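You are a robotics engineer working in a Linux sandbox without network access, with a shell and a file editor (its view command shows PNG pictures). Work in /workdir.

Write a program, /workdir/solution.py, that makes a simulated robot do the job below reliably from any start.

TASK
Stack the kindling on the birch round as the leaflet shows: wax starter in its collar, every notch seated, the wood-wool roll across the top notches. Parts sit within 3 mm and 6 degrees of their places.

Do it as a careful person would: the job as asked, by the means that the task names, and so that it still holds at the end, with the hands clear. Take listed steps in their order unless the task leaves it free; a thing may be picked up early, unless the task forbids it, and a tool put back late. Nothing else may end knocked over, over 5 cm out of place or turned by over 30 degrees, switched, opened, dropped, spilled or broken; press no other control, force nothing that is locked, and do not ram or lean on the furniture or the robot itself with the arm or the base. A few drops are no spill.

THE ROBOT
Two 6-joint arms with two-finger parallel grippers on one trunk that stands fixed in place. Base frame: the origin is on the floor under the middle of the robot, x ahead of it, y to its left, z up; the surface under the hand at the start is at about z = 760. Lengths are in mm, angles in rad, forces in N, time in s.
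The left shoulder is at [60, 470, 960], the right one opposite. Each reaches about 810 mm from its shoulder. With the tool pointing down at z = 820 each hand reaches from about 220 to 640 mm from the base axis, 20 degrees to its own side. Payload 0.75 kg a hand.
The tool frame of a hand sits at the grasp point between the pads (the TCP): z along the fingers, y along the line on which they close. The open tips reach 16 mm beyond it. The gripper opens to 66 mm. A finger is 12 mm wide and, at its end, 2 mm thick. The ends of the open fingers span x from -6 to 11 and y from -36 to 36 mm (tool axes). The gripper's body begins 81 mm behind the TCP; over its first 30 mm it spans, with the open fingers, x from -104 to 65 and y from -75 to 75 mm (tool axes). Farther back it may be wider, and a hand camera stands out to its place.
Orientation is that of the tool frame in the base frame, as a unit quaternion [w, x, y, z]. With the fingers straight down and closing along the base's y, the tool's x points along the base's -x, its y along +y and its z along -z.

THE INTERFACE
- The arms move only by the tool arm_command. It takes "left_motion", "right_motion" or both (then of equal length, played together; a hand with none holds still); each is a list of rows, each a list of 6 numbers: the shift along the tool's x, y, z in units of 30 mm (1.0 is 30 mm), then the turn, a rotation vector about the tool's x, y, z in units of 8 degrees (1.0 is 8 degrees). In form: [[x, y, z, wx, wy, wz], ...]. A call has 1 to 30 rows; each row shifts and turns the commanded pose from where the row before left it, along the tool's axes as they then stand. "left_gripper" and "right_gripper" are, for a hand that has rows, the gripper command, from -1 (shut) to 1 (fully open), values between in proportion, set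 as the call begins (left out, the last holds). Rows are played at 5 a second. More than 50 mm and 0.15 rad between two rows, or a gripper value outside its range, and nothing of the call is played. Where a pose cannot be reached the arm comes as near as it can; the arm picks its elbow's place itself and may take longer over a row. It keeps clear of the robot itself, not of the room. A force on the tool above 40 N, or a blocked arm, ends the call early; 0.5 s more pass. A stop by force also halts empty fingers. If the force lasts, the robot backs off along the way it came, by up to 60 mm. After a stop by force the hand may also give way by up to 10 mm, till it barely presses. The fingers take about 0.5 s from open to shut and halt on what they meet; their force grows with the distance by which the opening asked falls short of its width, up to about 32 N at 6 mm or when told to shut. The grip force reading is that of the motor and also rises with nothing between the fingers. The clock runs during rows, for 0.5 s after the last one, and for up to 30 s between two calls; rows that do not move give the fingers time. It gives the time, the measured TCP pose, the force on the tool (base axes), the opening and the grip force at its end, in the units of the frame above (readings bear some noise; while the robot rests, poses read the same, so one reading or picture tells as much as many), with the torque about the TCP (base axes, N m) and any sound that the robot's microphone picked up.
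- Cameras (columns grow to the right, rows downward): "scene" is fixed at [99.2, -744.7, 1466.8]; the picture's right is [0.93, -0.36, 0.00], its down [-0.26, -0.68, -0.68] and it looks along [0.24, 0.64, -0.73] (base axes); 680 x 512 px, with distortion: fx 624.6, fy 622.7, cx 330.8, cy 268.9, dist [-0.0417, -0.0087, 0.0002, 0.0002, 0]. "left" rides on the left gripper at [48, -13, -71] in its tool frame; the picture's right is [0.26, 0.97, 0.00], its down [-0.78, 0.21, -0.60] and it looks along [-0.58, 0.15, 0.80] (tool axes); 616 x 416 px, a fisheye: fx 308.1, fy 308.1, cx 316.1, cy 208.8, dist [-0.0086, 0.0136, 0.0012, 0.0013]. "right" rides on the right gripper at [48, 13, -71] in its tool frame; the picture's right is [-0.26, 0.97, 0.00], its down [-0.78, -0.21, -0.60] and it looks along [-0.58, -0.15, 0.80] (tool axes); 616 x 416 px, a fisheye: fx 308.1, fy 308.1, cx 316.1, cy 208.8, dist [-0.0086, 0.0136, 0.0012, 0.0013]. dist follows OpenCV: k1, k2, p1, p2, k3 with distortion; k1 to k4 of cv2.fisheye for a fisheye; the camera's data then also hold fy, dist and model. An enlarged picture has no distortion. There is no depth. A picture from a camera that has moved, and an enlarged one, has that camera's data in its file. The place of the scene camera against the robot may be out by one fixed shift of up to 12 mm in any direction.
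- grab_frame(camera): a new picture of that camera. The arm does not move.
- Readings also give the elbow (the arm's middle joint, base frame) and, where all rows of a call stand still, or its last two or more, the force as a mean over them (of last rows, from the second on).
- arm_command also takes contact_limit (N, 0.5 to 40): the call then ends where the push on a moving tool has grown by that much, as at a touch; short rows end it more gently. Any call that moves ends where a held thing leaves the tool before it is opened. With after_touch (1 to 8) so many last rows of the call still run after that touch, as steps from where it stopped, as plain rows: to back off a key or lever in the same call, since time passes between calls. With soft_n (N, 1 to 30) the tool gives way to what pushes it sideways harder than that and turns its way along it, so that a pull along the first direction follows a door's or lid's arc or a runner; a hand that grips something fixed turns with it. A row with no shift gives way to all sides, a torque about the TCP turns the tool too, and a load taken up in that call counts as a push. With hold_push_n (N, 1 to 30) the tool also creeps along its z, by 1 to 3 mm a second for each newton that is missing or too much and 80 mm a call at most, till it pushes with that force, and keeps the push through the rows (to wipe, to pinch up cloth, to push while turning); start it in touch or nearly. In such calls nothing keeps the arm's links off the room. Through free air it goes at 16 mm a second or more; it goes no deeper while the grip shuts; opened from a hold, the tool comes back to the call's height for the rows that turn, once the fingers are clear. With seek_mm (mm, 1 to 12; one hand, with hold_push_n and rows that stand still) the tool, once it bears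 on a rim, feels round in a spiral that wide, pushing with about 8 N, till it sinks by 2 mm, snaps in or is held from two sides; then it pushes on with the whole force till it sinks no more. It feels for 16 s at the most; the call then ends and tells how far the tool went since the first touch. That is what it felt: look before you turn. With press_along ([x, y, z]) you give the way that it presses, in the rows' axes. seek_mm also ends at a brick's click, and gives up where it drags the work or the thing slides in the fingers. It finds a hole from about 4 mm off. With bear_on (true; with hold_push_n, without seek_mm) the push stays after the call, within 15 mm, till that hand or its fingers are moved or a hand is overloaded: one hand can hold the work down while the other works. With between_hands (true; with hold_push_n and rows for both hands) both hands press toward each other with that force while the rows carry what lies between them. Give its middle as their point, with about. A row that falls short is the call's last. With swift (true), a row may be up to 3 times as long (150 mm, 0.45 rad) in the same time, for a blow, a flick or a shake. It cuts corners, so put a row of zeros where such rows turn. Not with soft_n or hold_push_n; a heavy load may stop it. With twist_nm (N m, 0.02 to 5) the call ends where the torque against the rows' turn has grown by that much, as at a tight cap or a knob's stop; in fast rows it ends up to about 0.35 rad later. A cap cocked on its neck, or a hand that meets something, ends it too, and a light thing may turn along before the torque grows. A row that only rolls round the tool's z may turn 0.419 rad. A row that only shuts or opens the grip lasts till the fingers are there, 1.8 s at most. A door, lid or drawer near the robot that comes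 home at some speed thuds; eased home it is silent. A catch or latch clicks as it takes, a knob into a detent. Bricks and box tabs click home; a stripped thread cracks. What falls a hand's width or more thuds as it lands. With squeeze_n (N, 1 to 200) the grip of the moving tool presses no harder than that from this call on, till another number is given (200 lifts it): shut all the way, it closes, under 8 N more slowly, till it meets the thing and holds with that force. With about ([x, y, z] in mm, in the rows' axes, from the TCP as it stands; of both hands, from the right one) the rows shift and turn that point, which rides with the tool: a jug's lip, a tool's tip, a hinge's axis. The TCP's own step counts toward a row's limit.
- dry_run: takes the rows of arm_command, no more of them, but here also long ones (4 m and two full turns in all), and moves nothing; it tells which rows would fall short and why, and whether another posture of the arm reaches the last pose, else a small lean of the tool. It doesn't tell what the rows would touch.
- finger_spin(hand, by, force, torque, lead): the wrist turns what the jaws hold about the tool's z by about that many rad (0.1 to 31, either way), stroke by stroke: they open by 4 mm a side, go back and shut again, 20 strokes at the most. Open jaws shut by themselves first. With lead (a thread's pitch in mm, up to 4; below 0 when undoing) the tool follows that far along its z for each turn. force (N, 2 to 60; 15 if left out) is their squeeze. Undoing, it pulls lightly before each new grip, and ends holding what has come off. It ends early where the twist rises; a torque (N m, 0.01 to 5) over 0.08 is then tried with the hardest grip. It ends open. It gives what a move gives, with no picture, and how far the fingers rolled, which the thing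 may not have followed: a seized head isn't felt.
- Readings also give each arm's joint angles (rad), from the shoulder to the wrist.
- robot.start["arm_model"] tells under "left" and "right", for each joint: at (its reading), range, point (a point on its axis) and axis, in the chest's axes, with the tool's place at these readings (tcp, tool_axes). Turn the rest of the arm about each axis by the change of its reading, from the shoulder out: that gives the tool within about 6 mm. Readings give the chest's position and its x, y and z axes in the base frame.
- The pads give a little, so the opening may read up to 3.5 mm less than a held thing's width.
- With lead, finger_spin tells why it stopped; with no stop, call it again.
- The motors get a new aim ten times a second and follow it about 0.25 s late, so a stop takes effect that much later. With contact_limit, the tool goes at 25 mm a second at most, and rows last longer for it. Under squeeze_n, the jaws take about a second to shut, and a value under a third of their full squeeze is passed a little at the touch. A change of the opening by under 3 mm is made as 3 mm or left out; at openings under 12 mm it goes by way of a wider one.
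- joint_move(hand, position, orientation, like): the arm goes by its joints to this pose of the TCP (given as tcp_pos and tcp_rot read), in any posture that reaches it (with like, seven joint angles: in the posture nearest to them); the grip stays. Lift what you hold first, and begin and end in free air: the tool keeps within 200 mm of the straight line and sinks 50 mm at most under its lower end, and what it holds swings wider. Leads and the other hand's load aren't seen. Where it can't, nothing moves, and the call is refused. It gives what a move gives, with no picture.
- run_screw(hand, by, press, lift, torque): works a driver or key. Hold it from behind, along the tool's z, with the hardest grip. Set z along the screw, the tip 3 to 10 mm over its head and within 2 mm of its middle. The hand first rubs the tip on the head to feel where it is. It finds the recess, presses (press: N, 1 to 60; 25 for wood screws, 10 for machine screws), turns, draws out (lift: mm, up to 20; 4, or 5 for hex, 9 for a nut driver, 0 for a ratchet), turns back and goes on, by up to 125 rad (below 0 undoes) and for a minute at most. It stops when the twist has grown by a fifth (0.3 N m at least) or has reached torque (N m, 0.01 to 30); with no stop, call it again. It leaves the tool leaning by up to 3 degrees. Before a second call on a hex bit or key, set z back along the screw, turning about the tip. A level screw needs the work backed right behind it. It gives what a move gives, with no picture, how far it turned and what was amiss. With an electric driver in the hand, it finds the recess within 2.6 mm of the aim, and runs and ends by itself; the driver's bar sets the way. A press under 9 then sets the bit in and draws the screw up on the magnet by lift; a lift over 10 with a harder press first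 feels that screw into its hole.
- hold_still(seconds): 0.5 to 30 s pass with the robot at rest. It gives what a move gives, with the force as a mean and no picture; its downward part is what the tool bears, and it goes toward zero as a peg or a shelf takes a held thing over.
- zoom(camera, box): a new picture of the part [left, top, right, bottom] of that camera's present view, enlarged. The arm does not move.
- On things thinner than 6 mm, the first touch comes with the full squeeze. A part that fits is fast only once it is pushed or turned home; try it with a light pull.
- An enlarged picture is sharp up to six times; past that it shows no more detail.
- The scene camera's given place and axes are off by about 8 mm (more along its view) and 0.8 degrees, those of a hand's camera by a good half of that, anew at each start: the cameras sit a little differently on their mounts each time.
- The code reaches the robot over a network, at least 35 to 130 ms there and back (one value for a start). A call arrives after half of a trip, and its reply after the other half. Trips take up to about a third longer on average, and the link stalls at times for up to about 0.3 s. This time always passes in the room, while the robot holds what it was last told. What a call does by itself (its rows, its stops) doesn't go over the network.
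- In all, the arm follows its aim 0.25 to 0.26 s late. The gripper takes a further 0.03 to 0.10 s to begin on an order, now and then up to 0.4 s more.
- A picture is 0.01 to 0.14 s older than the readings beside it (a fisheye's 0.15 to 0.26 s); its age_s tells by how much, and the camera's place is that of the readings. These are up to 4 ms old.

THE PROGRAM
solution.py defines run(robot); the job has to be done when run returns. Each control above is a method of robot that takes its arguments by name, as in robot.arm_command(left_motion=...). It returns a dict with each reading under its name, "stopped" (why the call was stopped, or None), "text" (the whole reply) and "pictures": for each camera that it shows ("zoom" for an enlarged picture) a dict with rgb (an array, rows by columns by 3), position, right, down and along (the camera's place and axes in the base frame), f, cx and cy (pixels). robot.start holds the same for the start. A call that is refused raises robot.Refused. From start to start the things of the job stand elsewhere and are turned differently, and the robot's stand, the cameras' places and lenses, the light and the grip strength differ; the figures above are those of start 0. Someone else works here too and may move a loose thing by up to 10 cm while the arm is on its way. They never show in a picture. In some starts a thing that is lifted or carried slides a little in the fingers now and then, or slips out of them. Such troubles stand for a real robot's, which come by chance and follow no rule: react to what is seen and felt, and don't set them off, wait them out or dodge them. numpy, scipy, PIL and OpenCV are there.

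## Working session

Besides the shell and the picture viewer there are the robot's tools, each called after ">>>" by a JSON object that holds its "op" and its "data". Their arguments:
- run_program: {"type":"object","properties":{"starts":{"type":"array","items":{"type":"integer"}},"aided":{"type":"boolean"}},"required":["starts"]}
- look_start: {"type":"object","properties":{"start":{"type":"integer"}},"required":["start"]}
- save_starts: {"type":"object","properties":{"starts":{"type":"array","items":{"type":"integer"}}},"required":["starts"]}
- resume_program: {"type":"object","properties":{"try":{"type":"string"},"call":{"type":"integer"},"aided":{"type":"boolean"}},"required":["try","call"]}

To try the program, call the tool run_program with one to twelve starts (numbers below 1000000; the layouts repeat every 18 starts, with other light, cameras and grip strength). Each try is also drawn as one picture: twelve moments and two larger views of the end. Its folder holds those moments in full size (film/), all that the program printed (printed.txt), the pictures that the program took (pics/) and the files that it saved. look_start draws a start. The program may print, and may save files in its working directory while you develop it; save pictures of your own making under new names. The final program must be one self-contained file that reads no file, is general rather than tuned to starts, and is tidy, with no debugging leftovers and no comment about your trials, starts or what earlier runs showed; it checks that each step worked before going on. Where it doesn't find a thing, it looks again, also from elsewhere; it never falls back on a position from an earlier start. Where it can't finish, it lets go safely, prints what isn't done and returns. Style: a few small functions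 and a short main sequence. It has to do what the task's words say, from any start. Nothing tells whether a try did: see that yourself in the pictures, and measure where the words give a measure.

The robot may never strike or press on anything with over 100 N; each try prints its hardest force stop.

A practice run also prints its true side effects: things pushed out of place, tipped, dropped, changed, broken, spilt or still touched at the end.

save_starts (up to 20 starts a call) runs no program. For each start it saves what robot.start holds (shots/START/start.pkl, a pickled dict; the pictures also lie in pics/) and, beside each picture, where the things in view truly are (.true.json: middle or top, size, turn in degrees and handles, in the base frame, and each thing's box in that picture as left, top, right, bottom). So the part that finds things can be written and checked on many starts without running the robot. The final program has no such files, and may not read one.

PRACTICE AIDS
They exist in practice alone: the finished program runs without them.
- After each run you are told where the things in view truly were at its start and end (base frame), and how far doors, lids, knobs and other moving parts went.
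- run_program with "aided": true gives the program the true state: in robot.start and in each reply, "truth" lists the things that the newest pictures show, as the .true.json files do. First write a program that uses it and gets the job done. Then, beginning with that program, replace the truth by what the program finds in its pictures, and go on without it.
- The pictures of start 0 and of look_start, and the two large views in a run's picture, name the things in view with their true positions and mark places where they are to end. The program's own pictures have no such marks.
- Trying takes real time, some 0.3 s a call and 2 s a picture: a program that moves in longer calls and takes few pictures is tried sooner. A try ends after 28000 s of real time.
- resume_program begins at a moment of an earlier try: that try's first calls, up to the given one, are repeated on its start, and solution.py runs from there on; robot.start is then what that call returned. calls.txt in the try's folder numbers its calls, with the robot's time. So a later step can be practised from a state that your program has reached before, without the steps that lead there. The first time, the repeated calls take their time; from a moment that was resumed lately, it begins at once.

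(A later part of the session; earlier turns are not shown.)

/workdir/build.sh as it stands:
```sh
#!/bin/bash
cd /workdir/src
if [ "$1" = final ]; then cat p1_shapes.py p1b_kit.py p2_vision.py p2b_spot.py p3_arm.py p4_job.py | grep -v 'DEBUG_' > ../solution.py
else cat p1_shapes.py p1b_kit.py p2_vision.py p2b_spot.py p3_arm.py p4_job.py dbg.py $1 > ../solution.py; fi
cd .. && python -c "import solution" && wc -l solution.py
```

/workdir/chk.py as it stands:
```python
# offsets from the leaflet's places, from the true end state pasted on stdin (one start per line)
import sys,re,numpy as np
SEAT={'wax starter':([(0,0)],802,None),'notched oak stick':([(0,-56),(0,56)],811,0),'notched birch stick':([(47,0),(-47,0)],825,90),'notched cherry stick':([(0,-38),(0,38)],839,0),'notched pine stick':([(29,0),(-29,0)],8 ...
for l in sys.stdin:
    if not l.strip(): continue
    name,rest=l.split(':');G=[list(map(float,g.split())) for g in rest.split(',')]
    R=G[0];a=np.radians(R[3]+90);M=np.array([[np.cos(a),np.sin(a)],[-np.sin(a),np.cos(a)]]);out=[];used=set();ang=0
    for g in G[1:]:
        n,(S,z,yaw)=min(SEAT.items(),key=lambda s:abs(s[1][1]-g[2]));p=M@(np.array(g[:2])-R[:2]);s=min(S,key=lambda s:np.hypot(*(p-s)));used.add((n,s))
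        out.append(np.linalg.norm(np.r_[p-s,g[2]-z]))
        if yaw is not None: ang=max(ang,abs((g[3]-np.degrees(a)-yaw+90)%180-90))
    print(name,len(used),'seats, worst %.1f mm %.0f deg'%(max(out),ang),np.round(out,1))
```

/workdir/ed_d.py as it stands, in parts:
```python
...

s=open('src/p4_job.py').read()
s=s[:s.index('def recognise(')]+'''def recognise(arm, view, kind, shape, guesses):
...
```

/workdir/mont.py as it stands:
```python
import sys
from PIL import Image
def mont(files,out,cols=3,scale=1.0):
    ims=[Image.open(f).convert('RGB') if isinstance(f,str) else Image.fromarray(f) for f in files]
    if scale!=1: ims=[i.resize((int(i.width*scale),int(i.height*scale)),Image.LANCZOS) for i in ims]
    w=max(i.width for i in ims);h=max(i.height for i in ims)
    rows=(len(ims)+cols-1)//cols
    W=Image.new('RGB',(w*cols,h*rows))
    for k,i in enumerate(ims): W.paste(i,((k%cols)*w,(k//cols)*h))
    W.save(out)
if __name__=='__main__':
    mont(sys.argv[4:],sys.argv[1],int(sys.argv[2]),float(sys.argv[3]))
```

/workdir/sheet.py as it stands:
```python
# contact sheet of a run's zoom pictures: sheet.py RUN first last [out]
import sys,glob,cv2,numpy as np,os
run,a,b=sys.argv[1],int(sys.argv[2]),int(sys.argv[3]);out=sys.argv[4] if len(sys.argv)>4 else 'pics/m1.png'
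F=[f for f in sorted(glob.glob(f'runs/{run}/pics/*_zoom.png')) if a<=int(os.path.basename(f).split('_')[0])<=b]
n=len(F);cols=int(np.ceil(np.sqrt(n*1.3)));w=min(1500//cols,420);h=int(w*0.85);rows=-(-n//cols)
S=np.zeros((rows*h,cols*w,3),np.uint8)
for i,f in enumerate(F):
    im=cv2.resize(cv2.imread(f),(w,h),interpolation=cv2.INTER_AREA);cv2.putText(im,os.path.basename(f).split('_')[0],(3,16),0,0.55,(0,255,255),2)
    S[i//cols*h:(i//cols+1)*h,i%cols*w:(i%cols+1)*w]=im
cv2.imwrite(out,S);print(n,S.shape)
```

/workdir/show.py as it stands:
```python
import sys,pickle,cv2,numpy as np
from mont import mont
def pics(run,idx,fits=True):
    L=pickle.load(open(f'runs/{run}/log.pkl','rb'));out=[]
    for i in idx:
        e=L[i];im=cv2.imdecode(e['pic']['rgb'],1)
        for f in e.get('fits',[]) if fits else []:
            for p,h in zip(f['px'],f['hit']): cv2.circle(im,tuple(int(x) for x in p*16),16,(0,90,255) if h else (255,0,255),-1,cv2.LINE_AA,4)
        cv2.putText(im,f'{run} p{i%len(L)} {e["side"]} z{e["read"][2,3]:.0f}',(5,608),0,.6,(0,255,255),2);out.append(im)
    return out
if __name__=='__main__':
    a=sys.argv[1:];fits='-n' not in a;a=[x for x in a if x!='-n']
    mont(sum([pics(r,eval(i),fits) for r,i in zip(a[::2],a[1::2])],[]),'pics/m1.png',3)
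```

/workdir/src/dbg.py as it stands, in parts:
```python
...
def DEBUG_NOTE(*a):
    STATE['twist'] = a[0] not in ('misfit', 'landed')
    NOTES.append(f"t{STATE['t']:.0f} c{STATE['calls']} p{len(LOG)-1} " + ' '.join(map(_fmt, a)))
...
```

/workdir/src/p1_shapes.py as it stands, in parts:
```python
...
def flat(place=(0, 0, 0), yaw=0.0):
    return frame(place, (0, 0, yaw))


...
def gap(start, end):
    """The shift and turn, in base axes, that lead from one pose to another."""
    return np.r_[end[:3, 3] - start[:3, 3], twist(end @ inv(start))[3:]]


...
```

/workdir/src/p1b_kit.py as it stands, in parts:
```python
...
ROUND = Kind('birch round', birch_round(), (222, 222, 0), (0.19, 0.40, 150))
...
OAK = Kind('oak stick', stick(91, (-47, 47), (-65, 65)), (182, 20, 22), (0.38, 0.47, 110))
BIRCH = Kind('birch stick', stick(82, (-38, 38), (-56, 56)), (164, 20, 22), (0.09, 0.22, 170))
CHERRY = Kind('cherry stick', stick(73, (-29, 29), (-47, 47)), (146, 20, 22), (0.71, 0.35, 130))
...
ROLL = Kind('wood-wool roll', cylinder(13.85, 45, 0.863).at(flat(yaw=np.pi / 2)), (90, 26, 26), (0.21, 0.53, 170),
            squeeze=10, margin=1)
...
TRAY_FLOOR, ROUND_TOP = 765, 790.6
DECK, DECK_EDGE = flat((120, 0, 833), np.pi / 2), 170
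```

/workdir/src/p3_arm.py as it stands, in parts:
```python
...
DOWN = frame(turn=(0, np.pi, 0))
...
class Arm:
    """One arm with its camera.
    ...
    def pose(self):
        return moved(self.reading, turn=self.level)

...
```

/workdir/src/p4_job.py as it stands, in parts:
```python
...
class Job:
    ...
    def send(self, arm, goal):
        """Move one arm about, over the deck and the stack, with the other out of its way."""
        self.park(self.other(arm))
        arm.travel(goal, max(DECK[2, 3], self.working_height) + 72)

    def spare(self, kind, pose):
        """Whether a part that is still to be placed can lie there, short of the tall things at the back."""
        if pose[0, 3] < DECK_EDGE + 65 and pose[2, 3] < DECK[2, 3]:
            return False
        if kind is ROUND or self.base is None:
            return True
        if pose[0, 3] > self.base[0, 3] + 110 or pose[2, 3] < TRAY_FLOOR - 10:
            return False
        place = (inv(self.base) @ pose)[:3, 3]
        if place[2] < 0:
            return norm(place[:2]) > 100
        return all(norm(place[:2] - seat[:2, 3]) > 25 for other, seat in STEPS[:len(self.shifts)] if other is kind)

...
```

```bash
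cd /workdir && python - <<'E'
def sub(p,a,b):
    s=open(p).read();assert s.count(a)==1,(p,a,s.count(a));open(p,'w').write(s.replace(a,b))
J='src/p4_job.py'
sub(J,'''        """Whether a part that is still to be placed can lie there, short of the tall things at the back."""
        if pose[0, 3] < DECK_EDGE + 65 and pose[2, 3] < DECK[2, 3]:
            return False
        if kind is ROUND or self.base is None:
            return True
        if pose[0, 3] > self.base[0, 3] + 110 or pose[2, 3] < TRAY_FLOOR - 10:
            return False
''','''        """Whether a part still to be placed can lie there: on the deck, or short of the table's tall back row."""
        x, _, z = pose[:3, 3]
        if x < DECK_EDGE + 65:
            return x < DECK_EDGE and z > DECK[2, 3] - 10
        if kind is ROUND or self.base is None:
            return True
        if x > self.base[0, 3] + 110 or z < TRAY_FLOOR - 10:
            return False
''')
E
cat > src/inject_e.py <<'E'
MISS = {OAK: 1, BIRCH: 2, ROLL: 2}
_recognise = recognise
def recognise(arm, view, kind, shape, guesses):
    found = _recognise(arm, view, kind, shape, guesses)
    if found is not None and found[0, 3] < DECK_EDGE and MISS.get(kind):
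        MISS[kind] -= 1; DEBUG_NOTE('INJECTED miss', kind.name); return None
    return found
_command = Arm.command
def command(self, aims, **options):
    _command(self, aims, **options); DEBUG_NOTE('miss', self.side, gap(aims[-1], self.reading))
Arm.command = command
_fetch, ONCE = Job.fetch, [1, 1]
def fetch(self, kind):
    if kind is CHERRY and ONCE:
        arm = self.arms[len(ONCE) - 1]; ONCE.pop(); DEBUG_NOTE('INJECTED unreachable', arm.side); s = np.sign(arm.shoulder[1])
        self.send(arm, flat((170, s * 500, 880), s * np.pi / 2) @ DOWN)
    return _fetch(self, kind)
Job.fetch = fetch
E
./build.sh inject_e.py; awk 'length>120' src/p4_job.py | grep -v DEBUG_
```

```text
1054 solution.py
```

>>> {"op": "run_program", "data": {"starts": [109], "aided": true}}

```text
start 109: the program ran to its end; ended at 666 s after 368 calls; force stops 0; side effects: none; picture: runs/030_start109/film.png
truly, at the start (base frame, mm): birch round middle [416.0, 121.0, 784.0], turned -91.0 degrees; notched oak stick middle [368.0, 518.0, 776.0], turned 179.0 degrees; notched oak stick middle [370.0, -215.0, 776.0], turned -180.0 degrees; notched birch stick middle [370.0, -268.0, 776.0], turned -180.0 degrees; notched birch stick middle [366.0, 412.0, 776.0], turned 179.0 degrees; notched cherry stick middle [367.0, 465.0, 776.0], turned 179.0 degrees; notched cherry stick middle [370.0, -109.0, 776.0], turned 180.0 degrees; notched pine stick middle [370.0, -162.0, 776.0], turned -180.0 degrees; notched pine stick middle [364.0, 359.0, 776.0], turned 179.0 degrees; wax starter middle [333.0, 304.0, 777.0], turned 89.0 degrees; wood-wool roll middle [370.0, -54.0, 779.0], turned 90.0 degrees; black kindling tray middle [370.0, -160.0, 765.0], turned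 -90.0 degrees; green kindling tray middle [366.0, 410.0, 765.0], turned -91.0 degrees; kindling leaflet middle [656.0, 128.0, 893.0], turned -88.0 degrees; teaspoon middle [590.0, -240.0, 767.0], turned 170.0 degrees; right table drawer middle [410.0, -200.0, 650.0], slid to 0.0 (shut 0.0, open 330.0)
truly, at the end (base frame, mm): birch round middle [416.0, 121.0, 784.0], turned -91.0 degrees; notched oak stick middle [417.0, 177.0, 811.0], turned 179.0 degrees; notched oak stick middle [415.0, 66.0, 811.0], turned -1.0 degrees; notched birch stick middle [369.0, 123.0, 825.0], turned -90.0 degrees; notched birch stick middle [463.0, 121.0, 825.0], turned 90.0 degrees; notched cherry stick middle [416.0, 160.0, 839.0], turned 179.0 degrees; notched cherry stick middle [416.0, 84.0, 839.0], turned -1.0 degrees; notched pine stick middle [445.0, 121.0, 853.0], turned -91.0 degrees; notched pine stick middle [386.0, 123.0, 853.0], turned 89.0 degrees; wax starter middle [416.0, 121.0, 802.0], turned 74.0 degrees; wood-wool roll middle [415.0, 121.0, 873.0], turned 89.0 degrees; orange t-shirt middle [366.0, -476.0, 803.0], its own corners (two of the hem, then the upper outer ends) [[409.0, -395.0, 768.0], [435.0, -563.0, 778.0], [382.0, -541.0, 767.0], [365.0, -441.0, 767.0]], the middle of its top edge [308.0, -564.0, 773.0], 19% lying open; green kindling tray middle [366.0, 410.0, 765.0], turned -91.0 degrees; flat t-shirt basket middle [380.0, -465.0, 775.0], turned 90.0 degrees; remote power key middle [550.0, 472.0, 784.0], slid to -0.0 (shut 0.0, open 2.0); remote louder key middle [584.0, 470.0, 784.0], slid to -0.0 (shut 0.0, open 2.0)
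truly, parts that move: right table drawer slides from 0 (shut) to 330 (open) mm: 0 at the start, 0 to 0 on the way, 0 at the end; remote power key slides from 0 (shut) to 2 (open) mm: -0 at the start, -0 to -0 on the way, -0 at the end; remote louder key slides from 0 (shut) to 2 (open) mm: -0 at the start, -0 to -0 on the way, -0 at the end; remote channel key slides from 0 (shut) to 2 (open) mm: -0 at the start, -0 to -0 on the way, -0 at the end; left table drawer slides from 0 (shut) to 330 (open) mm: 0 at the start, 0 to 0 on the way, 0 at the end
Trying again, as the right arm falls short.
Trying again, as the left arm falls short.
Trying again, as the pine stick is no longer where it was.
real 837 s steps 10 mishaps 3
```

```bash
cd /workdir && N=runs/030_start109/notes.txt; grep -n "INJECTED\|MISHAP\|MOVE\|STEP" $N | cut -c1-250; python - <<'E'
import re,numpy as np
np.set_printoptions(precision=1,suppress=True,linewidth=200)
A=[]
for l in open('/workdir/runs/030_start109/notes.txt'):
    m=re.match(r't(\d+) c(\d+) p\S+ miss (\w+) \[(.*)\]',l)
    if m: A.append((int(m[1]),m[3]=='left',*map(float,m[4].split())))
A=np.array(A);d=np.linalg.norm(A[:,2:5],axis=1);r=np.linalg.norm(A[:,5:],axis=1)
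for t0,t1 in((0,330),(330,999)):
  for s in (0,1):
    k=(A[:,0]>=t0)&(A[:,0]<t1)&(A[:,1]==s);print(t0,s,k.sum(),'mm',np.percentile(d[k],[50,90,100]),'deg',np.percentile(r[k],[50,90,100]))
print(A[np.argsort(-d)[:8]])
E
grep -n -B8 "MISHAP the pine" $N | cut -c1-150; python story.py 030
```

```text
12:t33 c15 p5 STEP wax starter
61:t74 c39 p12 STEP oak stick
84:t112 c59 p16 INJECTED miss oak stick
130:t146 c84 p24 STEP oak stick
167:t181 c106 p30 STEP birch stick
230:t221 c127 p34 INJECTED miss birch stick
245:t227 c129 p35 INJECTED miss birch stick
330:t268 c151 p41 STEP birch stick
631:t382 c205 p61 STEP cherry stick
632:t382 c205 p61 INJECTED unreachable right
634:t391 c207 p61 MOVE None ["right hand out of reach, approached as far as the arm can: row 13 (row 13: the arm would meet the robot's body; short by 3.0 mm and 0.035 rad)"] [192 -487 917 yaw 106 tilt 179.1]
635:t391 c207 p61 MISHAP the right arm falls short
636:t391 c207 p61 INJECTED unreachable left
638:t398 c209 p61 MOVE None ["left hand out of reach, approached as far as the arm can: row 15 (row 15: the arm would meet the robot's body; short by 13.0 mm and 0.122 rad)"] [181 494 912 yaw -97 tilt 178.3]
639:t398 c209 p61 MISHAP the left arm falls short
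749:t478 c252 p70 STEP cherry stick
792:t518 c277 p76 STEP pine stick
845:t581 c315 p85 STEP pine stick
852:t591 c321 p87 MISHAP the pine stick is no longer where it was
891:t625 c344 p93 STEP wood-wool roll
0 0 38 mm [ 2.4 11.5 18.8] deg [0.4 1.3 2.2]
0 1 84 mm [ 3.1 12.2 22.7] deg [0.4 1.7 2.6]
330 0 32 mm [ 5.1 16.8 20.6] deg [0.4 2.  2.3]
330 1 112 mm [ 2.4 13.7 22.5] deg [0.4 1.7 2.3]
[[146.    1.   -2.3   5.1 -22.    2.    1.2   0.2]
 [643.    1.   -0.7   5.3 -21.9   2.1   0.5  -0. ]
 [139.    1.   -4.2   5.5 -21.2   2.    1.6  -0.1]
 [478.    1.   -3.    5.3 -20.6   1.7   1.5   0.1]
 [268.    1.   -2.9   3.5 -20.9   1.7   1.5  -0.1]
 [581.    1.   -2.8   4.7 -20.    1.5   1.6  -0. ]
 [416.    0.   -4.   -6.9 -19.   -1.8   1.5   0.1]
 [ 74.    1.   -3.4   5.2 -19.1   2.    1.6  -0.2]]
844-t581 c315 p85 check pine stick 0.95 [0.7 0.1 0.0 -0.0 -0.0 0.4] 0.79
845-t581 c315 p85 STEP pine stick
846-t586 c316 p85 miss left [0.8 -0.3 3.1 -0.5 -0.2 -0.5]
847-t588 c317 p85 miss left [0.4 -0.0 2.4 -0.5 -0.1 -0.4]
848-t588 c318 p86 recognise pine stick 0 0.90 0.44 [363 358 777 yaw -6 tilt 0.9]
849-t589 c319 p86 miss left [-0.5 1.0 1.9 -0.3 0.3 -0.4]
850-t591 c320 p86 miss left [1.7 -0.8 4.0 -0.4 -0.2 -0.3]
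851-t591 c321 p87 track 0.43 [-0.1 0.5 0.9 0.2 0.8 0.0]
852:t591 c321 p87 MISHAP the pine stick is no longer where it was
== 030_start109
t391 p61 cherry | right arm falls short | [ 370 -109  776] 180.0 tilt 0
t398 p61 cherry | left arm falls short | [ 370 -109  776] 180.0 tilt 0
t591 p87 pine | pine is no longer where it was | [364 359 776] 179.0 tilt 0
```

```bash
cd /workdir && python - <<'E'
import glob,re,numpy as np,collections
R=collections.defaultdict(list)
for d in sorted(glob.glob('runs/01[3-9]*/notes.txt')+glob.glob('runs/02[01]*/notes.txt')+glob.glob('runs/029*/notes.txt')+glob.glob('runs/030*/notes.txt')):
    last=None
    for l in open(d):
        m=re.match(r't\d+ c\d+ p(\d+) recognise (\S+ \S+)',l)
        if m: last=m[2];continue
        m=re.match(r't\d+ c\d+ p(\d+) track (\S+) \[(.*)\]',l)
        if m and last: R[last].append((float(m[2]),d[5:-10],int(m[1]),round(float(np.linalg.norm([float(x) for x in m[3].split()][:3])),1)));last=None
for k,V in R.items(): print(k,len(V),'median',np.median([v[0] for v in V]),sorted(V)[:5])
E
python show.py 030_start109 "[86,87,88,89]"
```

```text
wax starter 30 median 0.97 [(0.9, '017_start0', 8, 1.1), (0.92, '013_start6', 8, 2.2), (0.92, '019_start21', 17, 1.2), (0.93, '013_start2', 8, 2.1), (0.94, '014_start0', 8, 2.1)]
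birch round 7 median 0.86 [(0.8, '019_start29', 20, 3.2), (0.82, '019_start21', 222, 4.8), (0.83, '019_start21', 12, 2.3), (0.86, '019_start21', 68, 2.2), (0.86, '019_start29', 76, 1.7)]
oak stick 81 median 0.96 [(0.24, '020_start32', 68, 6.1), (0.52, '013_start2', 23, 3.1), (0.71, '020_start20', 17, 1.6), (0.76, '020_start20', 14, 4.1), (0.78, '019_start29', 37, 3.1)]
birch stick 81 median 0.97 [(0.61, '020_start20', 29, 6.4), (0.62, '019_start29', 55, 2.0), (0.65, '019_start29', 52, 0.9), (0.72, '020_start20', 31, 7.8), (0.75, '029_start109', 34, 5.6)]
cherry stick 83 median 0.93 [(0.08, '014_start14', 52, 10.4), (0.45, '020_start20', 124, 3.1), (0.46, '020_start20', 70, 10.0), (0.47, '020_start20', 122, 8.0), (0.55, '020_start19', 55, 10.1)]
pine stick 71 median 0.96 [(0.19, '017_start0', 59, 8.2), (0.43, '030_start109', 87, 1.0), (0.7, '018_start26', 62, 10.8), (0.72, '013_start2', 68, 1.9), (0.74, '017_start0', 65, 7.4)]
wood-wool roll 29 median 0.96 [(0.88, '018_start26', 71, 0.7), (0.9, '020_start23', 89, 2.1), (0.9, '020_start23', 91, 2.7), (0.93, '020_start23', 85, 2.1), (0.93, '020_start23', 87, 2.4)]
```

View /workdir/pics/m1.png

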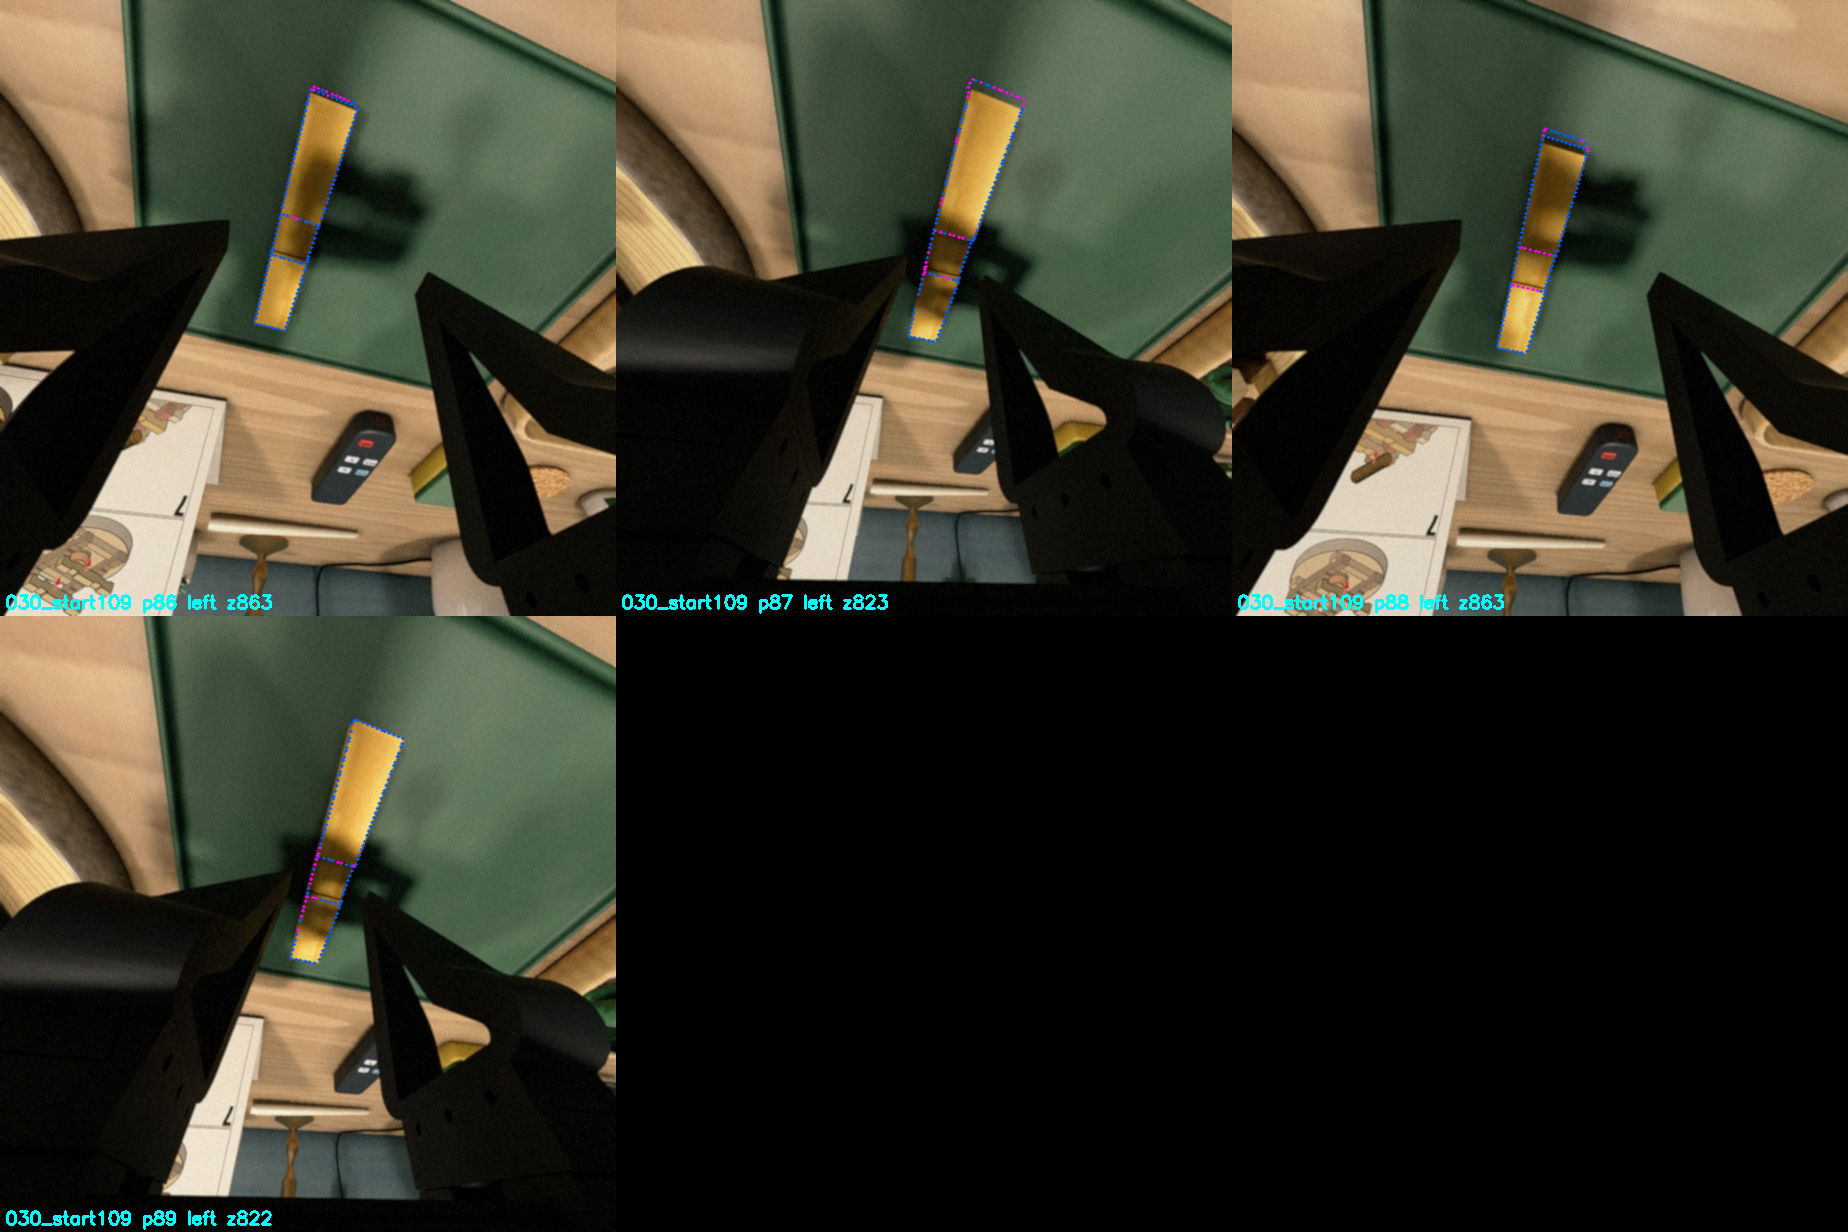

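```bash
cd /workdir && ./build.sh final && cp solution.py final_v3.py && diff final_v2.py solution.py; awk 'length>120' solution.py; grep -n -i "debug\|truth\|open(\|inject" solution.py; python -m pyflakes solution.py 2>&1 | head
```

```text
978 solution.py
527c527,528
<             if reply['stopped']:
---
>             miss = norm(gap(aims[-1], self.reading) * np.repeat([1, WRIST], 3))
>             if reply['stopped'] or ('out of reach' in reply['text'] and miss > 20):
529c530
<                 raise Mishap(f"the {self.side} arm {reply['stopped']}")
---
>                 raise Mishap(f"the {self.side} arm {reply['stopped'] or 'falls short'}")
618c619
< def vantage(kind, pose, hand):
---
> def vantage(kind, pose, hand, back):
620c621,625
<     return moved(pose @ frame((-5 - kind.size[0] / 4, 0, 0)) @ hand, (0, 0, 130 if kind is ROUND else 75))
---
>     return moved(pose @ frame((-back - kind.size[0] / 4, 0, 0)) @ hand, (0, 0, 130 if kind is ROUND else 75))
> 
> 
> def on_deck(kind):
>     return DECK @ frame((0, 0, kind.size[2] / 2))
715c720,723
<         """Whether a part that is still to be placed can lie there, short of the tall things at the back."""
---
>         """Whether a part still to be placed can lie there: on the deck, or short of the table's tall back row."""
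>         x, _, z = pose[:3, 3]
>         if x < DECK_EDGE + 65:
>             return x < DECK_EDGE and z > DECK[2, 3] - 10
718c726
<         if pose[0, 3] > self.base[0, 3] + 110 or pose[2, 3] < TRAY_FLOOR - 10:
---
>         if x > self.base[0, 3] + 110 or z < TRAY_FLOOR - 10:
723c731
<         return all(norm(place[:2] - seat[:2, 3]) > 15 for other, seat in STEPS[:len(self.shifts)] if other is kind)
---
>         return all(norm(place[:2] - seat[:2, 3]) > 25 for other, seat in STEPS[:len(self.shifts)] if other is kind)
759,763c767,770
<     def inspect(self, kind, pose):
<         """Look closely for a thing about here; gives the arm that looked, its hold and the thing's pose."""
<         for _ in range(3):
<             arm, hand = self.arm_for(kind, pose)
<             self.send(arm, vantage(kind, faced(arm, kind, pose), hand))
---
>     def spot(self, arm, kind, hand, pose):
>         """The pose of such a thing about here, or None where a second look from farther back fails too."""
>         for back in (5, 30):
>             self.send(arm, vantage(kind, faced(arm, kind, pose), hand, back))
769c776,785
<             if found is None or not self.spare(kind, found):
---
>             if found is not None and self.spare(kind, found):
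>                 return arm.level_by(found)
>         return None
> 
>     def inspect(self, kind, pose):
>         """Look closely for a thing about here; gives the arm that looked, its hold and the thing's pose."""
>         for _ in range(3):
>             arm, hand = self.arm_for(kind, pose)
>             found = self.spot(arm, kind, hand, pose)
>             if found is None:
771d786
<             found = arm.level_by(found)
778c793
<         """Look wherever something like the thing has shown, then look about afresh."""
---
>         """Look wherever something like the thing has shown, then look about afresh, on the deck too."""
782c797,799
<             for _ in range(3):
---
>                 if kind is not ROUND:
>                     self.expect(kind, on_deck(kind))
>             for _ in range(4):
838c855
<                 self.set_down(helper, faced(helper, kind, DECK @ frame((0, 0, kind.size[2] / 2))))
---
>                 self.set_down(helper, faced(helper, kind, on_deck(kind)))
925c942
<                     height = DECK[2, 3] + kind.size[2] / 2
---
>                     height = on_deck(kind)[2, 3]
python3.13: No module named pyflakes
```

>>> {"op": "run_program", "data": {"starts": [112,113,114,115,116,117]}}

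```text
start 112: the program ran to its end; ended at 582 s after 348 calls; force stops 0; side effects: none; picture: runs/031_start112/film.png
truly, at the start (base frame, mm): birch round middle [388.0, 122.0, 784.0], turned -91.0 degrees; notched oak stick middle [370.0, 518.0, 776.0], turned -180.0 degrees; notched oak stick middle [352.0, -211.0, 776.0], turned 177.0 degrees; notched birch stick middle [350.0, -264.0, 776.0], turned 177.0 degrees; notched birch stick middle [370.0, 412.0, 776.0], turned -180.0 degrees; notched cherry stick middle [370.0, 465.0, 776.0], turned -180.0 degrees; notched cherry stick middle [357.0, -105.0, 776.0], turned 177.0 degrees; notched pine stick middle [355.0, -158.0, 776.0], turned 177.0 degrees; notched pine stick middle [370.0, 359.0, 776.0], turned -180.0 degrees; wax starter middle [340.0, 303.0, 777.0], turned 90.0 degrees; wood-wool roll middle [360.0, -51.0, 779.0], turned 87.0 degrees; green kindling tray middle [370.0, 410.0, 765.0], turned -90.0 degrees; black kindling tray middle [355.0, -156.0, 765.0], turned -93.0 degrees; kindling leaflet middle [632.0, 153.0, 893.0], turned -92.0 degrees; television remote middle [619.0, 480.0, 772.0], turned -180.0 degrees; teaspoon middle [590.0, -240.0, 767.0], turned 170.0 degrees
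truly, at the end (base frame, mm): birch round middle [388.0, 122.0, 784.0], turned -91.0 degrees; notched oak stick middle [390.0, 177.0, 811.0], turned 179.0 degrees; notched oak stick middle [388.0, 66.0, 811.0], turned -1.0 degrees; notched birch stick middle [343.0, 123.0, 825.0], turned -91.0 degrees; notched birch stick middle [437.0, 120.0, 825.0], turned 89.0 degrees; notched cherry stick middle [391.0, 160.0, 839.0], turned 178.0 degrees; notched cherry stick middle [389.0, 84.0, 839.0], turned -2.0 degrees; notched pine stick middle [360.0, 123.0, 853.0], turned -92.0 degrees; notched pine stick middle [419.0, 121.0, 853.0], turned 89.0 degrees; wax starter middle [387.0, 122.0, 802.0], turned 74.0 degrees; wood-wool roll middle [388.0, 122.0, 873.0], turned 88.0 degrees; orange t-shirt middle [366.0, -476.0, 803.0], its own corners (two of the hem, then the upper outer ends) [[409.0, -395.0, 768.0], [436.0, -562.0, 778.0], [383.0, -540.0, 767.0], [366.0, -441.0, 767.0]], the middle of its top edge [308.0, -563.0, 773.0], 19% lying open; green kindling tray middle [370.0, 410.0, 765.0], turned -90.0 degrees; flat t-shirt basket middle [380.0, -465.0, 775.0], turned 90.0 degrees; remote power key middle [550.0, 472.0, 784.0], slid to -0.0 (shut 0.0, open 2.0); black kindling tray middle [355.0, -156.0, 765.0], turned -93.0 degrees
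truly, parts that move: left table drawer slides from 0 (shut) to 330 (open) mm: 0 at the start, 0 to 0 on the way, 0 at the end; remote power key slides from 0 (shut) to 2 (open) mm: -0 at the start, -0 to -0 on the way, -0 at the end; remote quieter key slides from 0 (shut) to 2 (open) mm: -0 at the start, -0 to -0 on the way, -0 at the end; right table drawer slides from 0 (shut) to 330 (open) mm: 0 at the start, 0 to 0 on the way, 0 at the end; remote louder key slides from 0 (shut) to 2 (open) mm: -0 at the start, -0 to -0 on the way, -0 at the end
Trying again, as the pine stick has not stayed in its seat.

start 113: the program ran to its end; ended at 445 s after 281 calls; force stops 0; side effects: none; picture: runs/031_start113/film.png
truly, at the start (base frame, mm): birch round middle [390.0, 223.0, 784.0], turned -97.0 degrees; notched oak stick middle [370.0, 618.0, 776.0], turned -180.0 degrees; notched oak stick middle [370.0, -115.0, 776.0], turned -180.0 degrees; notched birch stick middle [370.0, -168.0, 776.0], turned -180.0 degrees; notched birch stick middle [370.0, 512.0, 776.0], turned -180.0 degrees; notched cherry stick middle [370.0, 565.0, 776.0], turned -180.0 degrees; notched cherry stick middle [370.0, -9.0, 776.0], turned -180.0 degrees; notched pine stick middle [370.0, -62.0, 776.0], turned -180.0 degrees; notched pine stick middle [370.0, 459.0, 776.0], turned -180.0 degrees; wax starter middle [340.0, 403.0, 777.0], turned 90.0 degrees; wood-wool roll middle [370.0, 46.0, 779.0], turned 90.0 degrees; black kindling tray middle [370.0, -60.0, 765.0], turned -90.0 degrees; green kindling tray middle [370.0, 510.0, 765.0], turned -90.0 degrees; right table drawer middle [410.0, -100.0, 650.0], slid to 0.0 (shut 0.0, open 330.0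); teaspoon middle [590.0, -140.0, 767.0], turned 170.0 degrees; kindling leaflet middle [648.0, 202.0, 893.0], turned -88.0 degrees
truly, at the end (base frame, mm): birch round middle [390.0, 223.0, 784.0], turned -97.0 degrees; notched oak stick middle [398.0, 278.0, 811.0], turned 173.0 degrees; notched oak stick middle [384.0, 167.0, 811.0], turned -7.0 degrees; notched birch stick middle [438.0, 216.0, 825.0], turned -98.0 degrees; notched birch stick middle [344.0, 228.0, 825.0], turned 83.0 degrees; notched cherry stick middle [396.0, 260.0, 839.0], turned 172.0 degrees; notched cherry stick middle [385.0, 184.0, 839.0], turned 172.0 degrees; notched pine stick middle [420.0, 218.0, 853.0], turned -98.0 degrees; notched pine stick middle [361.0, 226.0, 853.0], turned 82.0 degrees; wax starter middle [391.0, 222.0, 802.0], turned 67.0 degrees; wood-wool roll middle [389.0, 220.0, 874.0], turned 83.0 degrees; orange t-shirt middle [366.0, -376.0, 803.0], its own corners (two of the hem, then the upper outer ends) [[409.0, -295.0, 768.0], [436.0, -462.0, 778.0], [382.0, -440.0, 767.0], [366.0, -341.0, 767.0]], the middle of its top edge [308.0, -463.0, 773.0], 19% lying open; flat t-shirt basket middle [380.0, -365.0, 775.0], turned 90.0 degrees; green kindling tray middle [370.0, 510.0, 765.0], turned -90.0 degrees; mug middle [600.0, -420.0, 807.0], turned -70.0 degrees; remote power key middle [550.0, 572.0, 784.0], slid to -0.0 (shut 0.0, open 2.0)
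truly, parts that move: right table drawer slides from 0 (shut) to 330 (open) mm: 0 at the start, 0 to 0 on the way, 0 at the end; remote power key slides from 0 (shut) to 2 (open) mm: -0 at the start, -0 to -0 on the way, -0 at the end; remote louder key slides from 0 (shut) to 2 (open) mm: -0 at the start, -0 to -0 on the way, -0 at the end; left table drawer slides from 0 (shut) to 330 (open) mm: 0 at the start, 0 to 0 on the way, 0 at the end; remote channel key slides from 0 (shut) to 2 (open) mm: -0 at the start, -0 to -0 on the way, -0 at the end

start 114: the program ran to its end; ended at 668 s after 371 calls; force stops 0; side effects: none; picture: runs/031_start114/film.png
truly, at the start (base frame, mm): birch round middle [395.0, 237.0, 784.0], turned -88.0 degrees; notched oak stick middle [370.0, 618.0, 776.0], turned -180.0 degrees; notched oak stick middle [366.0, -107.0, 776.0], turned -176.0 degrees; notched birch stick middle [369.0, -160.0, 776.0], turned -176.0 degrees; notched birch stick middle [370.0, 512.0, 776.0], turned -180.0 degrees; notched cherry stick middle [370.0, 565.0, 776.0], turned -180.0 degrees; notched cherry stick middle [359.0, -1.0, 776.0], turned -176.0 degrees; notched pine stick middle [362.0, -54.0, 776.0], turned -176.0 degrees; notched pine stick middle [370.0, 459.0, 776.0], turned -180.0 degrees; wax starter middle [340.0, 403.0, 777.0], turned 90.0 degrees; wood-wool roll middle [356.0, 54.0, 779.0], turned 94.0 degrees; black kindling tray middle [362.0, -52.0, 765.0], turned -86.0 degrees; green kindling tray middle [370.0, 510.0, 765.0], turned -90.0 degrees; teaspoon middle [590.0, -140.0, 767.0], turned 170.0 degrees; right table drawer middle [410.0, -100.0, 650.0], slid to 0.0 (shut 0.0, open 330.0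); mug middle [600.0, -260.0, 807.0], turned -120.0 degrees
truly, at the end (base frame, mm): birch round middle [395.0, 237.0, 784.0], turned -88.0 degrees; notched oak stick middle [393.0, 294.0, 811.0], turned -178.0 degrees; notched oak stick middle [397.0, 181.0, 811.0], turned 2.0 degrees; notched birch stick middle [348.0, 236.0, 825.0], turned -88.0 degrees; notched birch stick middle [442.0, 239.0, 825.0], turned 92.0 degrees; notched cherry stick middle [394.0, 275.0, 839.0], turned -178.0 degrees; notched cherry stick middle [397.0, 199.0, 839.0], turned -179.0 degrees; notched pine stick middle [366.0, 236.0, 853.0], turned -88.0 degrees; notched pine stick middle [425.0, 237.0, 853.0], turned 92.0 degrees; wax starter middle [395.0, 238.0, 802.0], turned 70.0 degrees; wood-wool roll middle [395.0, 237.0, 873.0], turned 92.0 degrees; orange t-shirt middle [366.0, -376.0, 803.0], its own corners (two of the hem, then the upper outer ends) [[409.0, -295.0, 768.0], [435.0, -463.0, 778.0], [382.0, -441.0, 767.0], [365.0, -341.0, 767.0]], the middle of its top edge [308.0, -464.0, 773.0], 19% lying open; flat t-shirt basket middle [380.0, -365.0, 775.0], turned 90.0 degrees; green kindling tray middle [370.0, 510.0, 765.0], turned -90.0 degrees; mug middle [600.0, -420.0, 807.0], turned -70.0 degrees; left table drawer middle [410.0, 600.0, 650.0], slid to 0.0 (shut 0.0, open 330.0)
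truly, parts that move: right table drawer slides from 0 (shut) to 330 (open) mm: 0 at the start, 0 to 0 on the way, 0 at the end; left table drawer slides from 0 (shut) to 330 (open) mm: 0 at the start, 0 to 0 on the way, 0 at the end; remote power key slides from 0 (shut) to 2 (open) mm: -0 at the start, -0 to -0 on the way, -0 at the end; remote louder key slides from 0 (shut) to 2 (open) mm: -0 at the start, -0 to -0 on the way, -0 at the end; remote quieter key slides from 0 (shut) to 2 (open) mm: -0 at the start, -0 to -0 on the way, -0 at the end
Trying again, as the right arm stopped in row 1 (right hand): the held thing left the tool; the commanded pose is now the measured one.

start 115: the program ran to its end; ended at 507 s after 322 calls; force stops 0; side effects: none; picture: runs/031_start115/film.png
truly, at the start (base frame, mm): birch round middle [412.0, 128.0, 784.0], turned -88.0 degrees; notched oak stick middle [370.0, 518.0, 776.0], turned -179.0 degrees; notched oak stick middle [391.0, -212.0, 776.0], turned 180.0 degrees; notched birch stick middle [391.0, -265.0, 776.0], turned 180.0 degrees; notched birch stick middle [371.0, 412.0, 776.0], turned -179.0 degrees; notched cherry stick middle [370.0, 465.0, 776.0], turned -179.0 degrees; notched cherry stick middle [392.0, -106.0, 776.0], turned 180.0 degrees; notched pine stick middle [392.0, -159.0, 776.0], turned 180.0 degrees; notched pine stick middle [372.0, 359.0, 776.0], turned -179.0 degrees; wax starter middle [342.0, 302.0, 777.0], turned 91.0 degrees; wood-wool roll middle [392.0, -51.0, 779.0], turned 90.0 degrees; black kindling tray middle [392.0, -157.0, 765.0], turned -90.0 degrees; green kindling tray middle [371.0, 410.0, 765.0], turned -89.0 degrees; kindling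 leaflet middle [649.0, 111.0, 893.0], turned -89.0 degrees; right table drawer middle [410.0, -200.0, 650.0], slid to 0.0 (shut 0.0, open 330.0)
truly, at the end (base frame, mm): birch round middle [412.0, 128.0, 784.0], turned -88.0 degrees; notched oak stick middle [410.0, 183.0, 811.0], turned -178.0 degrees; notched oak stick middle [415.0, 71.0, 811.0], turned 2.0 degrees; notched birch stick middle [460.0, 128.0, 825.0], turned -88.0 degrees; notched birch stick middle [366.0, 125.0, 825.0], turned 92.0 degrees; notched cherry stick middle [410.0, 165.0, 839.0], turned -178.0 degrees; notched cherry stick middle [413.0, 89.0, 839.0], turned 2.0 degrees; notched pine stick middle [440.0, 128.0, 853.0], turned -88.0 degrees; notched pine stick middle [382.0, 126.0, 853.0], turned 92.0 degrees; wax starter middle [412.0, 128.0, 802.0], turned 77.0 degrees; wood-wool roll middle [411.0, 128.0, 873.0], turned 92.0 degrees; orange t-shirt middle [366.0, -476.0, 803.0], its own corners (two of the hem, then the upper outer ends) [[409.0, -395.0, 768.0], [435.0, -563.0, 778.0], [382.0, -541.0, 767.0], [365.0, -441.0, 767.0]], the middle of its top edge [308.0, -564.0, 773.0], 19% lying open; green kindling tray middle [371.0, 410.0, 765.0], turned -89.0 degrees; flat t-shirt basket middle [380.0, -465.0, 775.0], turned 90.0 degrees; remote power key middle [550.0, 472.0, 784.0], slid to -0.0 (shut 0.0, open 2.0); remote louder key middle [584.0, 470.0, 784.0], slid to -0.0 (shut 0.0, open 2.0)
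truly, parts that move: right table drawer slides from 0 (shut) to 330 (open) mm: 0 at the start, 0 to 0 on the way, 0 at the end; left table drawer slides from 0 (shut) to 330 (open) mm: 0 at the start, 0 to 0 on the way, 0 at the end; remote power key slides from 0 (shut) to 2 (open) mm: -0 at the start, -0 to -0 on the way, -0 at the end; remote louder key slides from 0 (shut) to 2 (open) mm: -0 at the start, -0 to -0 on the way, -0 at the end; remote quieter key slides from 0 (shut) to 2 (open) mm: -0 at the start, -0 to -0 on the way, -0 at the end

start 116: the program ran to its end; ended at 518 s after 315 calls; force stops 0; side effects: none; picture: runs/031_start116/film.png
truly, at the start (base frame, mm): birch round middle [391.0, 238.0, 784.0], turned -90.0 degrees; notched oak stick middle [370.0, 618.0, 776.0], turned -180.0 degrees; notched oak stick middle [364.0, -115.0, 776.0], turned 173.0 degrees; notched birch stick middle [358.0, -167.0, 776.0], turned 173.0 degrees; notched birch stick middle [370.0, 512.0, 776.0], turned -180.0 degrees; notched cherry stick middle [370.0, 565.0, 776.0], turned -180.0 degrees; notched cherry stick middle [377.0, -9.0, 776.0], turned 173.0 degrees; notched pine stick middle [371.0, -62.0, 776.0], turned 173.0 degrees; notched pine stick middle [370.0, 459.0, 776.0], turned -180.0 degrees; wax starter middle [340.0, 403.0, 777.0], turned 90.0 degrees; wood-wool roll middle [384.0, 45.0, 779.0], turned 83.0 degrees; black kindling tray middle [371.0, -60.0, 765.0], turned -97.0 degrees; green kindling tray middle [370.0, 510.0, 765.0], turned -90.0 degrees; teaspoon middle [590.0, -140.0, 767.0], turned 170.0 degrees; right table drawer middle [410.0, -100.0, 650.0], slid to 0.0 (shut 0.0, open 330.0);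 remote power key middle [550.0, 572.0, 784.0], slid to -0.0 (shut 0.0, open 2.0)
truly, at the end (base frame, mm): birch round middle [392.0, 238.0, 784.0], turned -90.0 degrees; notched oak stick middle [392.0, 294.0, 811.0], turned -180.0 degrees; notched oak stick middle [392.0, 182.0, 811.0], turned 0.0 degrees; notched birch stick middle [346.0, 238.0, 825.0], turned -90.0 degrees; notched birch stick middle [440.0, 239.0, 825.0], turned 90.0 degrees; notched cherry stick middle [393.0, 200.0, 839.0], turned 180.0 degrees; notched cherry stick middle [392.0, 276.0, 839.0], turned -180.0 degrees; notched pine stick middle [364.0, 238.0, 853.0], turned -90.0 degrees; notched pine stick middle [422.0, 238.0, 853.0], turned 90.0 degrees; wax starter middle [391.0, 238.0, 802.0], turned 67.0 degrees; wood-wool roll middle [392.0, 238.0, 873.0], turned 90.0 degrees; orange t-shirt middle [366.0, -376.0, 803.0], its own corners (two of the hem, then the upper outer ends) [[409.0, -295.0, 768.0], [435.0, -463.0, 778.0], [382.0, -441.0, 767.0], [365.0, -341.0, 767.0]], the middle of its top edge [308.0, -464.0, 773.0], 19% lying open; flat t-shirt basket middle [380.0, -365.0, 775.0], turned 90.0 degrees; green kindling tray middle [370.0, 510.0, 765.0], turned -90.0 degrees; mug middle [600.0, -420.0, 807.0], turned -70.0 degrees; remote louder key middle [584.0, 570.0, 784.0], slid to -0.0 (shut 0.0, open 2.0)
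truly, parts that move: right table drawer slides from 0 (shut) to 330 (open) mm: 0 at the start, 0 to 0 on the way, 0 at the end; remote power key slides from 0 (shut) to 2 (open) mm: -0 at the start, -0 to -0 on the way, -0 at the end; remote louder key slides from 0 (shut) to 2 (open) mm: -0 at the start, -0 to -0 on the way, -0 at the end; left table drawer slides from 0 (shut) to 330 (open) mm: 0 at the start, 0 to 0 on the way, 0 at the end; remote channel key slides from 0 (shut) to 2 (open) mm: -0 at the start, -0 to -0 on the way, -0 at the end

start 117: the program ran to its end; ended at 618 s after 367 calls; force stops 0; side effects: none; picture: runs/031_start117/film.png
truly, at the start (base frame, mm): birch round middle [413.0, 120.0, 784.0], turned -90.0 degrees; notched oak stick middle [360.0, 516.0, 776.0], turned 178.0 degrees; notched oak stick middle [386.0, -207.0, 776.0], turned -179.0 degrees; notched birch stick middle [387.0, -260.0, 776.0], turned -179.0 degrees; notched birch stick middle [357.0, 410.0, 776.0], turned 178.0 degrees; notched cherry stick middle [358.0, 463.0, 776.0], turned 178.0 degrees; notched cherry stick middle [384.0, -102.0, 776.0], turned -179.0 degrees; notched pine stick middle [385.0, -154.0, 776.0], turned -179.0 degrees; notched pine stick middle [355.0, 357.0, 776.0], turned 178.0 degrees; wax starter middle [324.0, 301.0, 777.0], turned 88.0 degrees; wood-wool roll middle [383.0, -47.0, 779.0], turned 91.0 degrees; black kindling tray middle [385.0, -152.0, 765.0], turned -89.0 degrees; teaspoon middle [590.0, -240.0, 767.0], turned 170.0 degrees; green kindling tray middle [357.0, 408.0, 765.0], turned -92.0 degrees; right table drawer middle [410.0, -200.0, 650.0], slid to 0.0 (shut 0.0, open 330.0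); kindling leaflet middle [663.0, 112.0, 893.0], turned -89.0 degrees
truly, at the end (base frame, mm): birch round middle [413.0, 120.0, 784.0], turned -90.0 degrees; notched oak stick middle [413.0, 64.0, 811.0], turned 180.0 degrees; notched oak stick middle [414.0, 176.0, 811.0], turned 0.0 degrees; notched birch stick middle [366.0, 119.0, 825.0], turned -90.0 degrees; notched birch stick middle [461.0, 119.0, 825.0], turned 90.0 degrees; notched cherry stick middle [414.0, 81.0, 839.0], turned 179.0 degrees; notched cherry stick middle [414.0, 157.0, 839.0], turned -1.0 degrees; notched pine stick middle [384.0, 120.0, 853.0], turned -90.0 degrees; notched pine stick middle [443.0, 120.0, 853.0], turned 90.0 degrees; wax starter middle [413.0, 119.0, 802.0], turned 77.0 degrees; wood-wool roll middle [412.0, 120.0, 873.0], turned 91.0 degrees; orange t-shirt middle [366.0, -476.0, 803.0], its own corners (two of the hem, then the upper outer ends) [[409.0, -395.0, 768.0], [435.0, -563.0, 778.0], [382.0, -541.0, 767.0], [365.0, -441.0, 767.0]], the middle of its top edge [308.0, -564.0, 773.0], 19% lying open; green kindling tray middle [357.0, 408.0, 765.0], turned -92.0 degrees; flat t-shirt basket middle [380.0, -465.0, 775.0], turned 90.0 degrees; remote power key middle [550.0, 472.0, 784.0], slid to -0.0 (shut 0.0, open 2.0); remote louder key middle [584.0, 470.0, 784.0], slid to -0.0 (shut 0.0, open 2.0)
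truly, parts that move: right table drawer slides from 0 (shut) to 330 (open) mm: 0 at the start, 0 to 0 on the way, 0 at the end; remote power key slides from 0 (shut) to 2 (open) mm: -0 at the start, -0 to -0 on the way, -0 at the end; remote louder key slides from 0 (shut) to 2 (open) mm: -0 at the start, -0 to -0 on the way, -0 at the end; remote channel key slides from 0 (shut) to 2 (open) mm: -0 at the start, -0 to -0 on the way, -0 at the end; left table drawer slides from 0 (shut) to 330 (open) mm: 0 at the start, 0 to 0 on the way, 0 at the end
Trying again, as the left arm stopped in row 4 (left hand): the held thing left the tool; the commanded pose is now the measured one.
Trying again, as the wood-wool roll has not stayed in its seat.
```

```bash
cd /workdir && cmp solution.py final_v3.py; python chk.py <<'E'
112: 388 122 784 -91, 390 177 811 179, 388 66 811 -1, 343 123 825 -91, 437 120 825 89, 391 160 839 178, 389 84 839 -2, 360 123 853 -92, 419 121 853 89, 387 122 802 74, 388 122 873 88
113: 390 223 784 -97, 398 278 811 173, 384 167 811 -7, 438 216 825 -98, 344 228 825 83, 396 260 839 172, 385 184 839 172, 420 218 853 -98, 361 226 853 82, 391 222 802 67, 389 220 874 83
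114: 395 237 784 -88, 393 294 811 -178, 397 181 811 2, 348 236 825 -88, 442 239 825 92, 394 275 839 -178, 397 199 839 -179, 366 236 853 -88, 425 237 853 92, 395 238 802 70, 395 237 873 92
115: 412 128 784 -88, 410 183 811 -178, 415 71 811 2, 460 128 825 -88, 366 125 825 92, 410 165 839 -178, 413 89 839 2, 440 128 853 -88, 382 126 853 92, 412 128 802 77, 411 128 873 92
116: 392 238 784 -90, 392 294 811 -180, 392 182 811 0, 346 238 825 -90, 440 239 825 90, 393 200 839 180, 392 276 839 -180, 364 238 853 -90, 422 238 853 90, 391 238 802 67, 392 238 873 90
117: 413 120 784 -90, 413 64 811 180, 414 176 811 0, 366 119 825 -90, 461 119 825 90, 414 81 839 179, 414 157 839 -1, 384 120 853 -90, 443 120 853 90, 413 119 802 77, 412 120 873 91
E
python sheet.py 031_start113 270 340 pics/m1.png; python sheet.py 031_start117 360 440 pics/m2.png
```

```text
112 10 seats, worst 2.3 mm 1 deg [1.4 1.  2.  2.3 2.3 1.7 1.1 2.1 1.  0. ]
113 10 seats, worst 3.3 mm 1 deg [1.3 0.9 1.9 1.  1.5 1.3 1.9 0.6 1.4 3.3]
114 10 seats, worst 1.4 mm 1 deg [1.  0.1 0.6 0.4 0.3 0.7 0.  1.4 1.  0. ]
115 10 seats, worst 1.9 mm 0 deg [1.  1.5 1.9 1.7 1.2 1.1 1.4 1.4 0.  1. ]
116 10 seats, worst 1.4 mm 0 deg [0.  0.  1.  1.4 1.  0.  1.  1.  1.  0. ]
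117 10 seats, worst 1.4 mm 1 deg [0.  1.  1.  1.4 1.4 1.4 0.  1.  1.  1. ]
15 (765, 1500, 3)
14 (765, 1500, 3)
```

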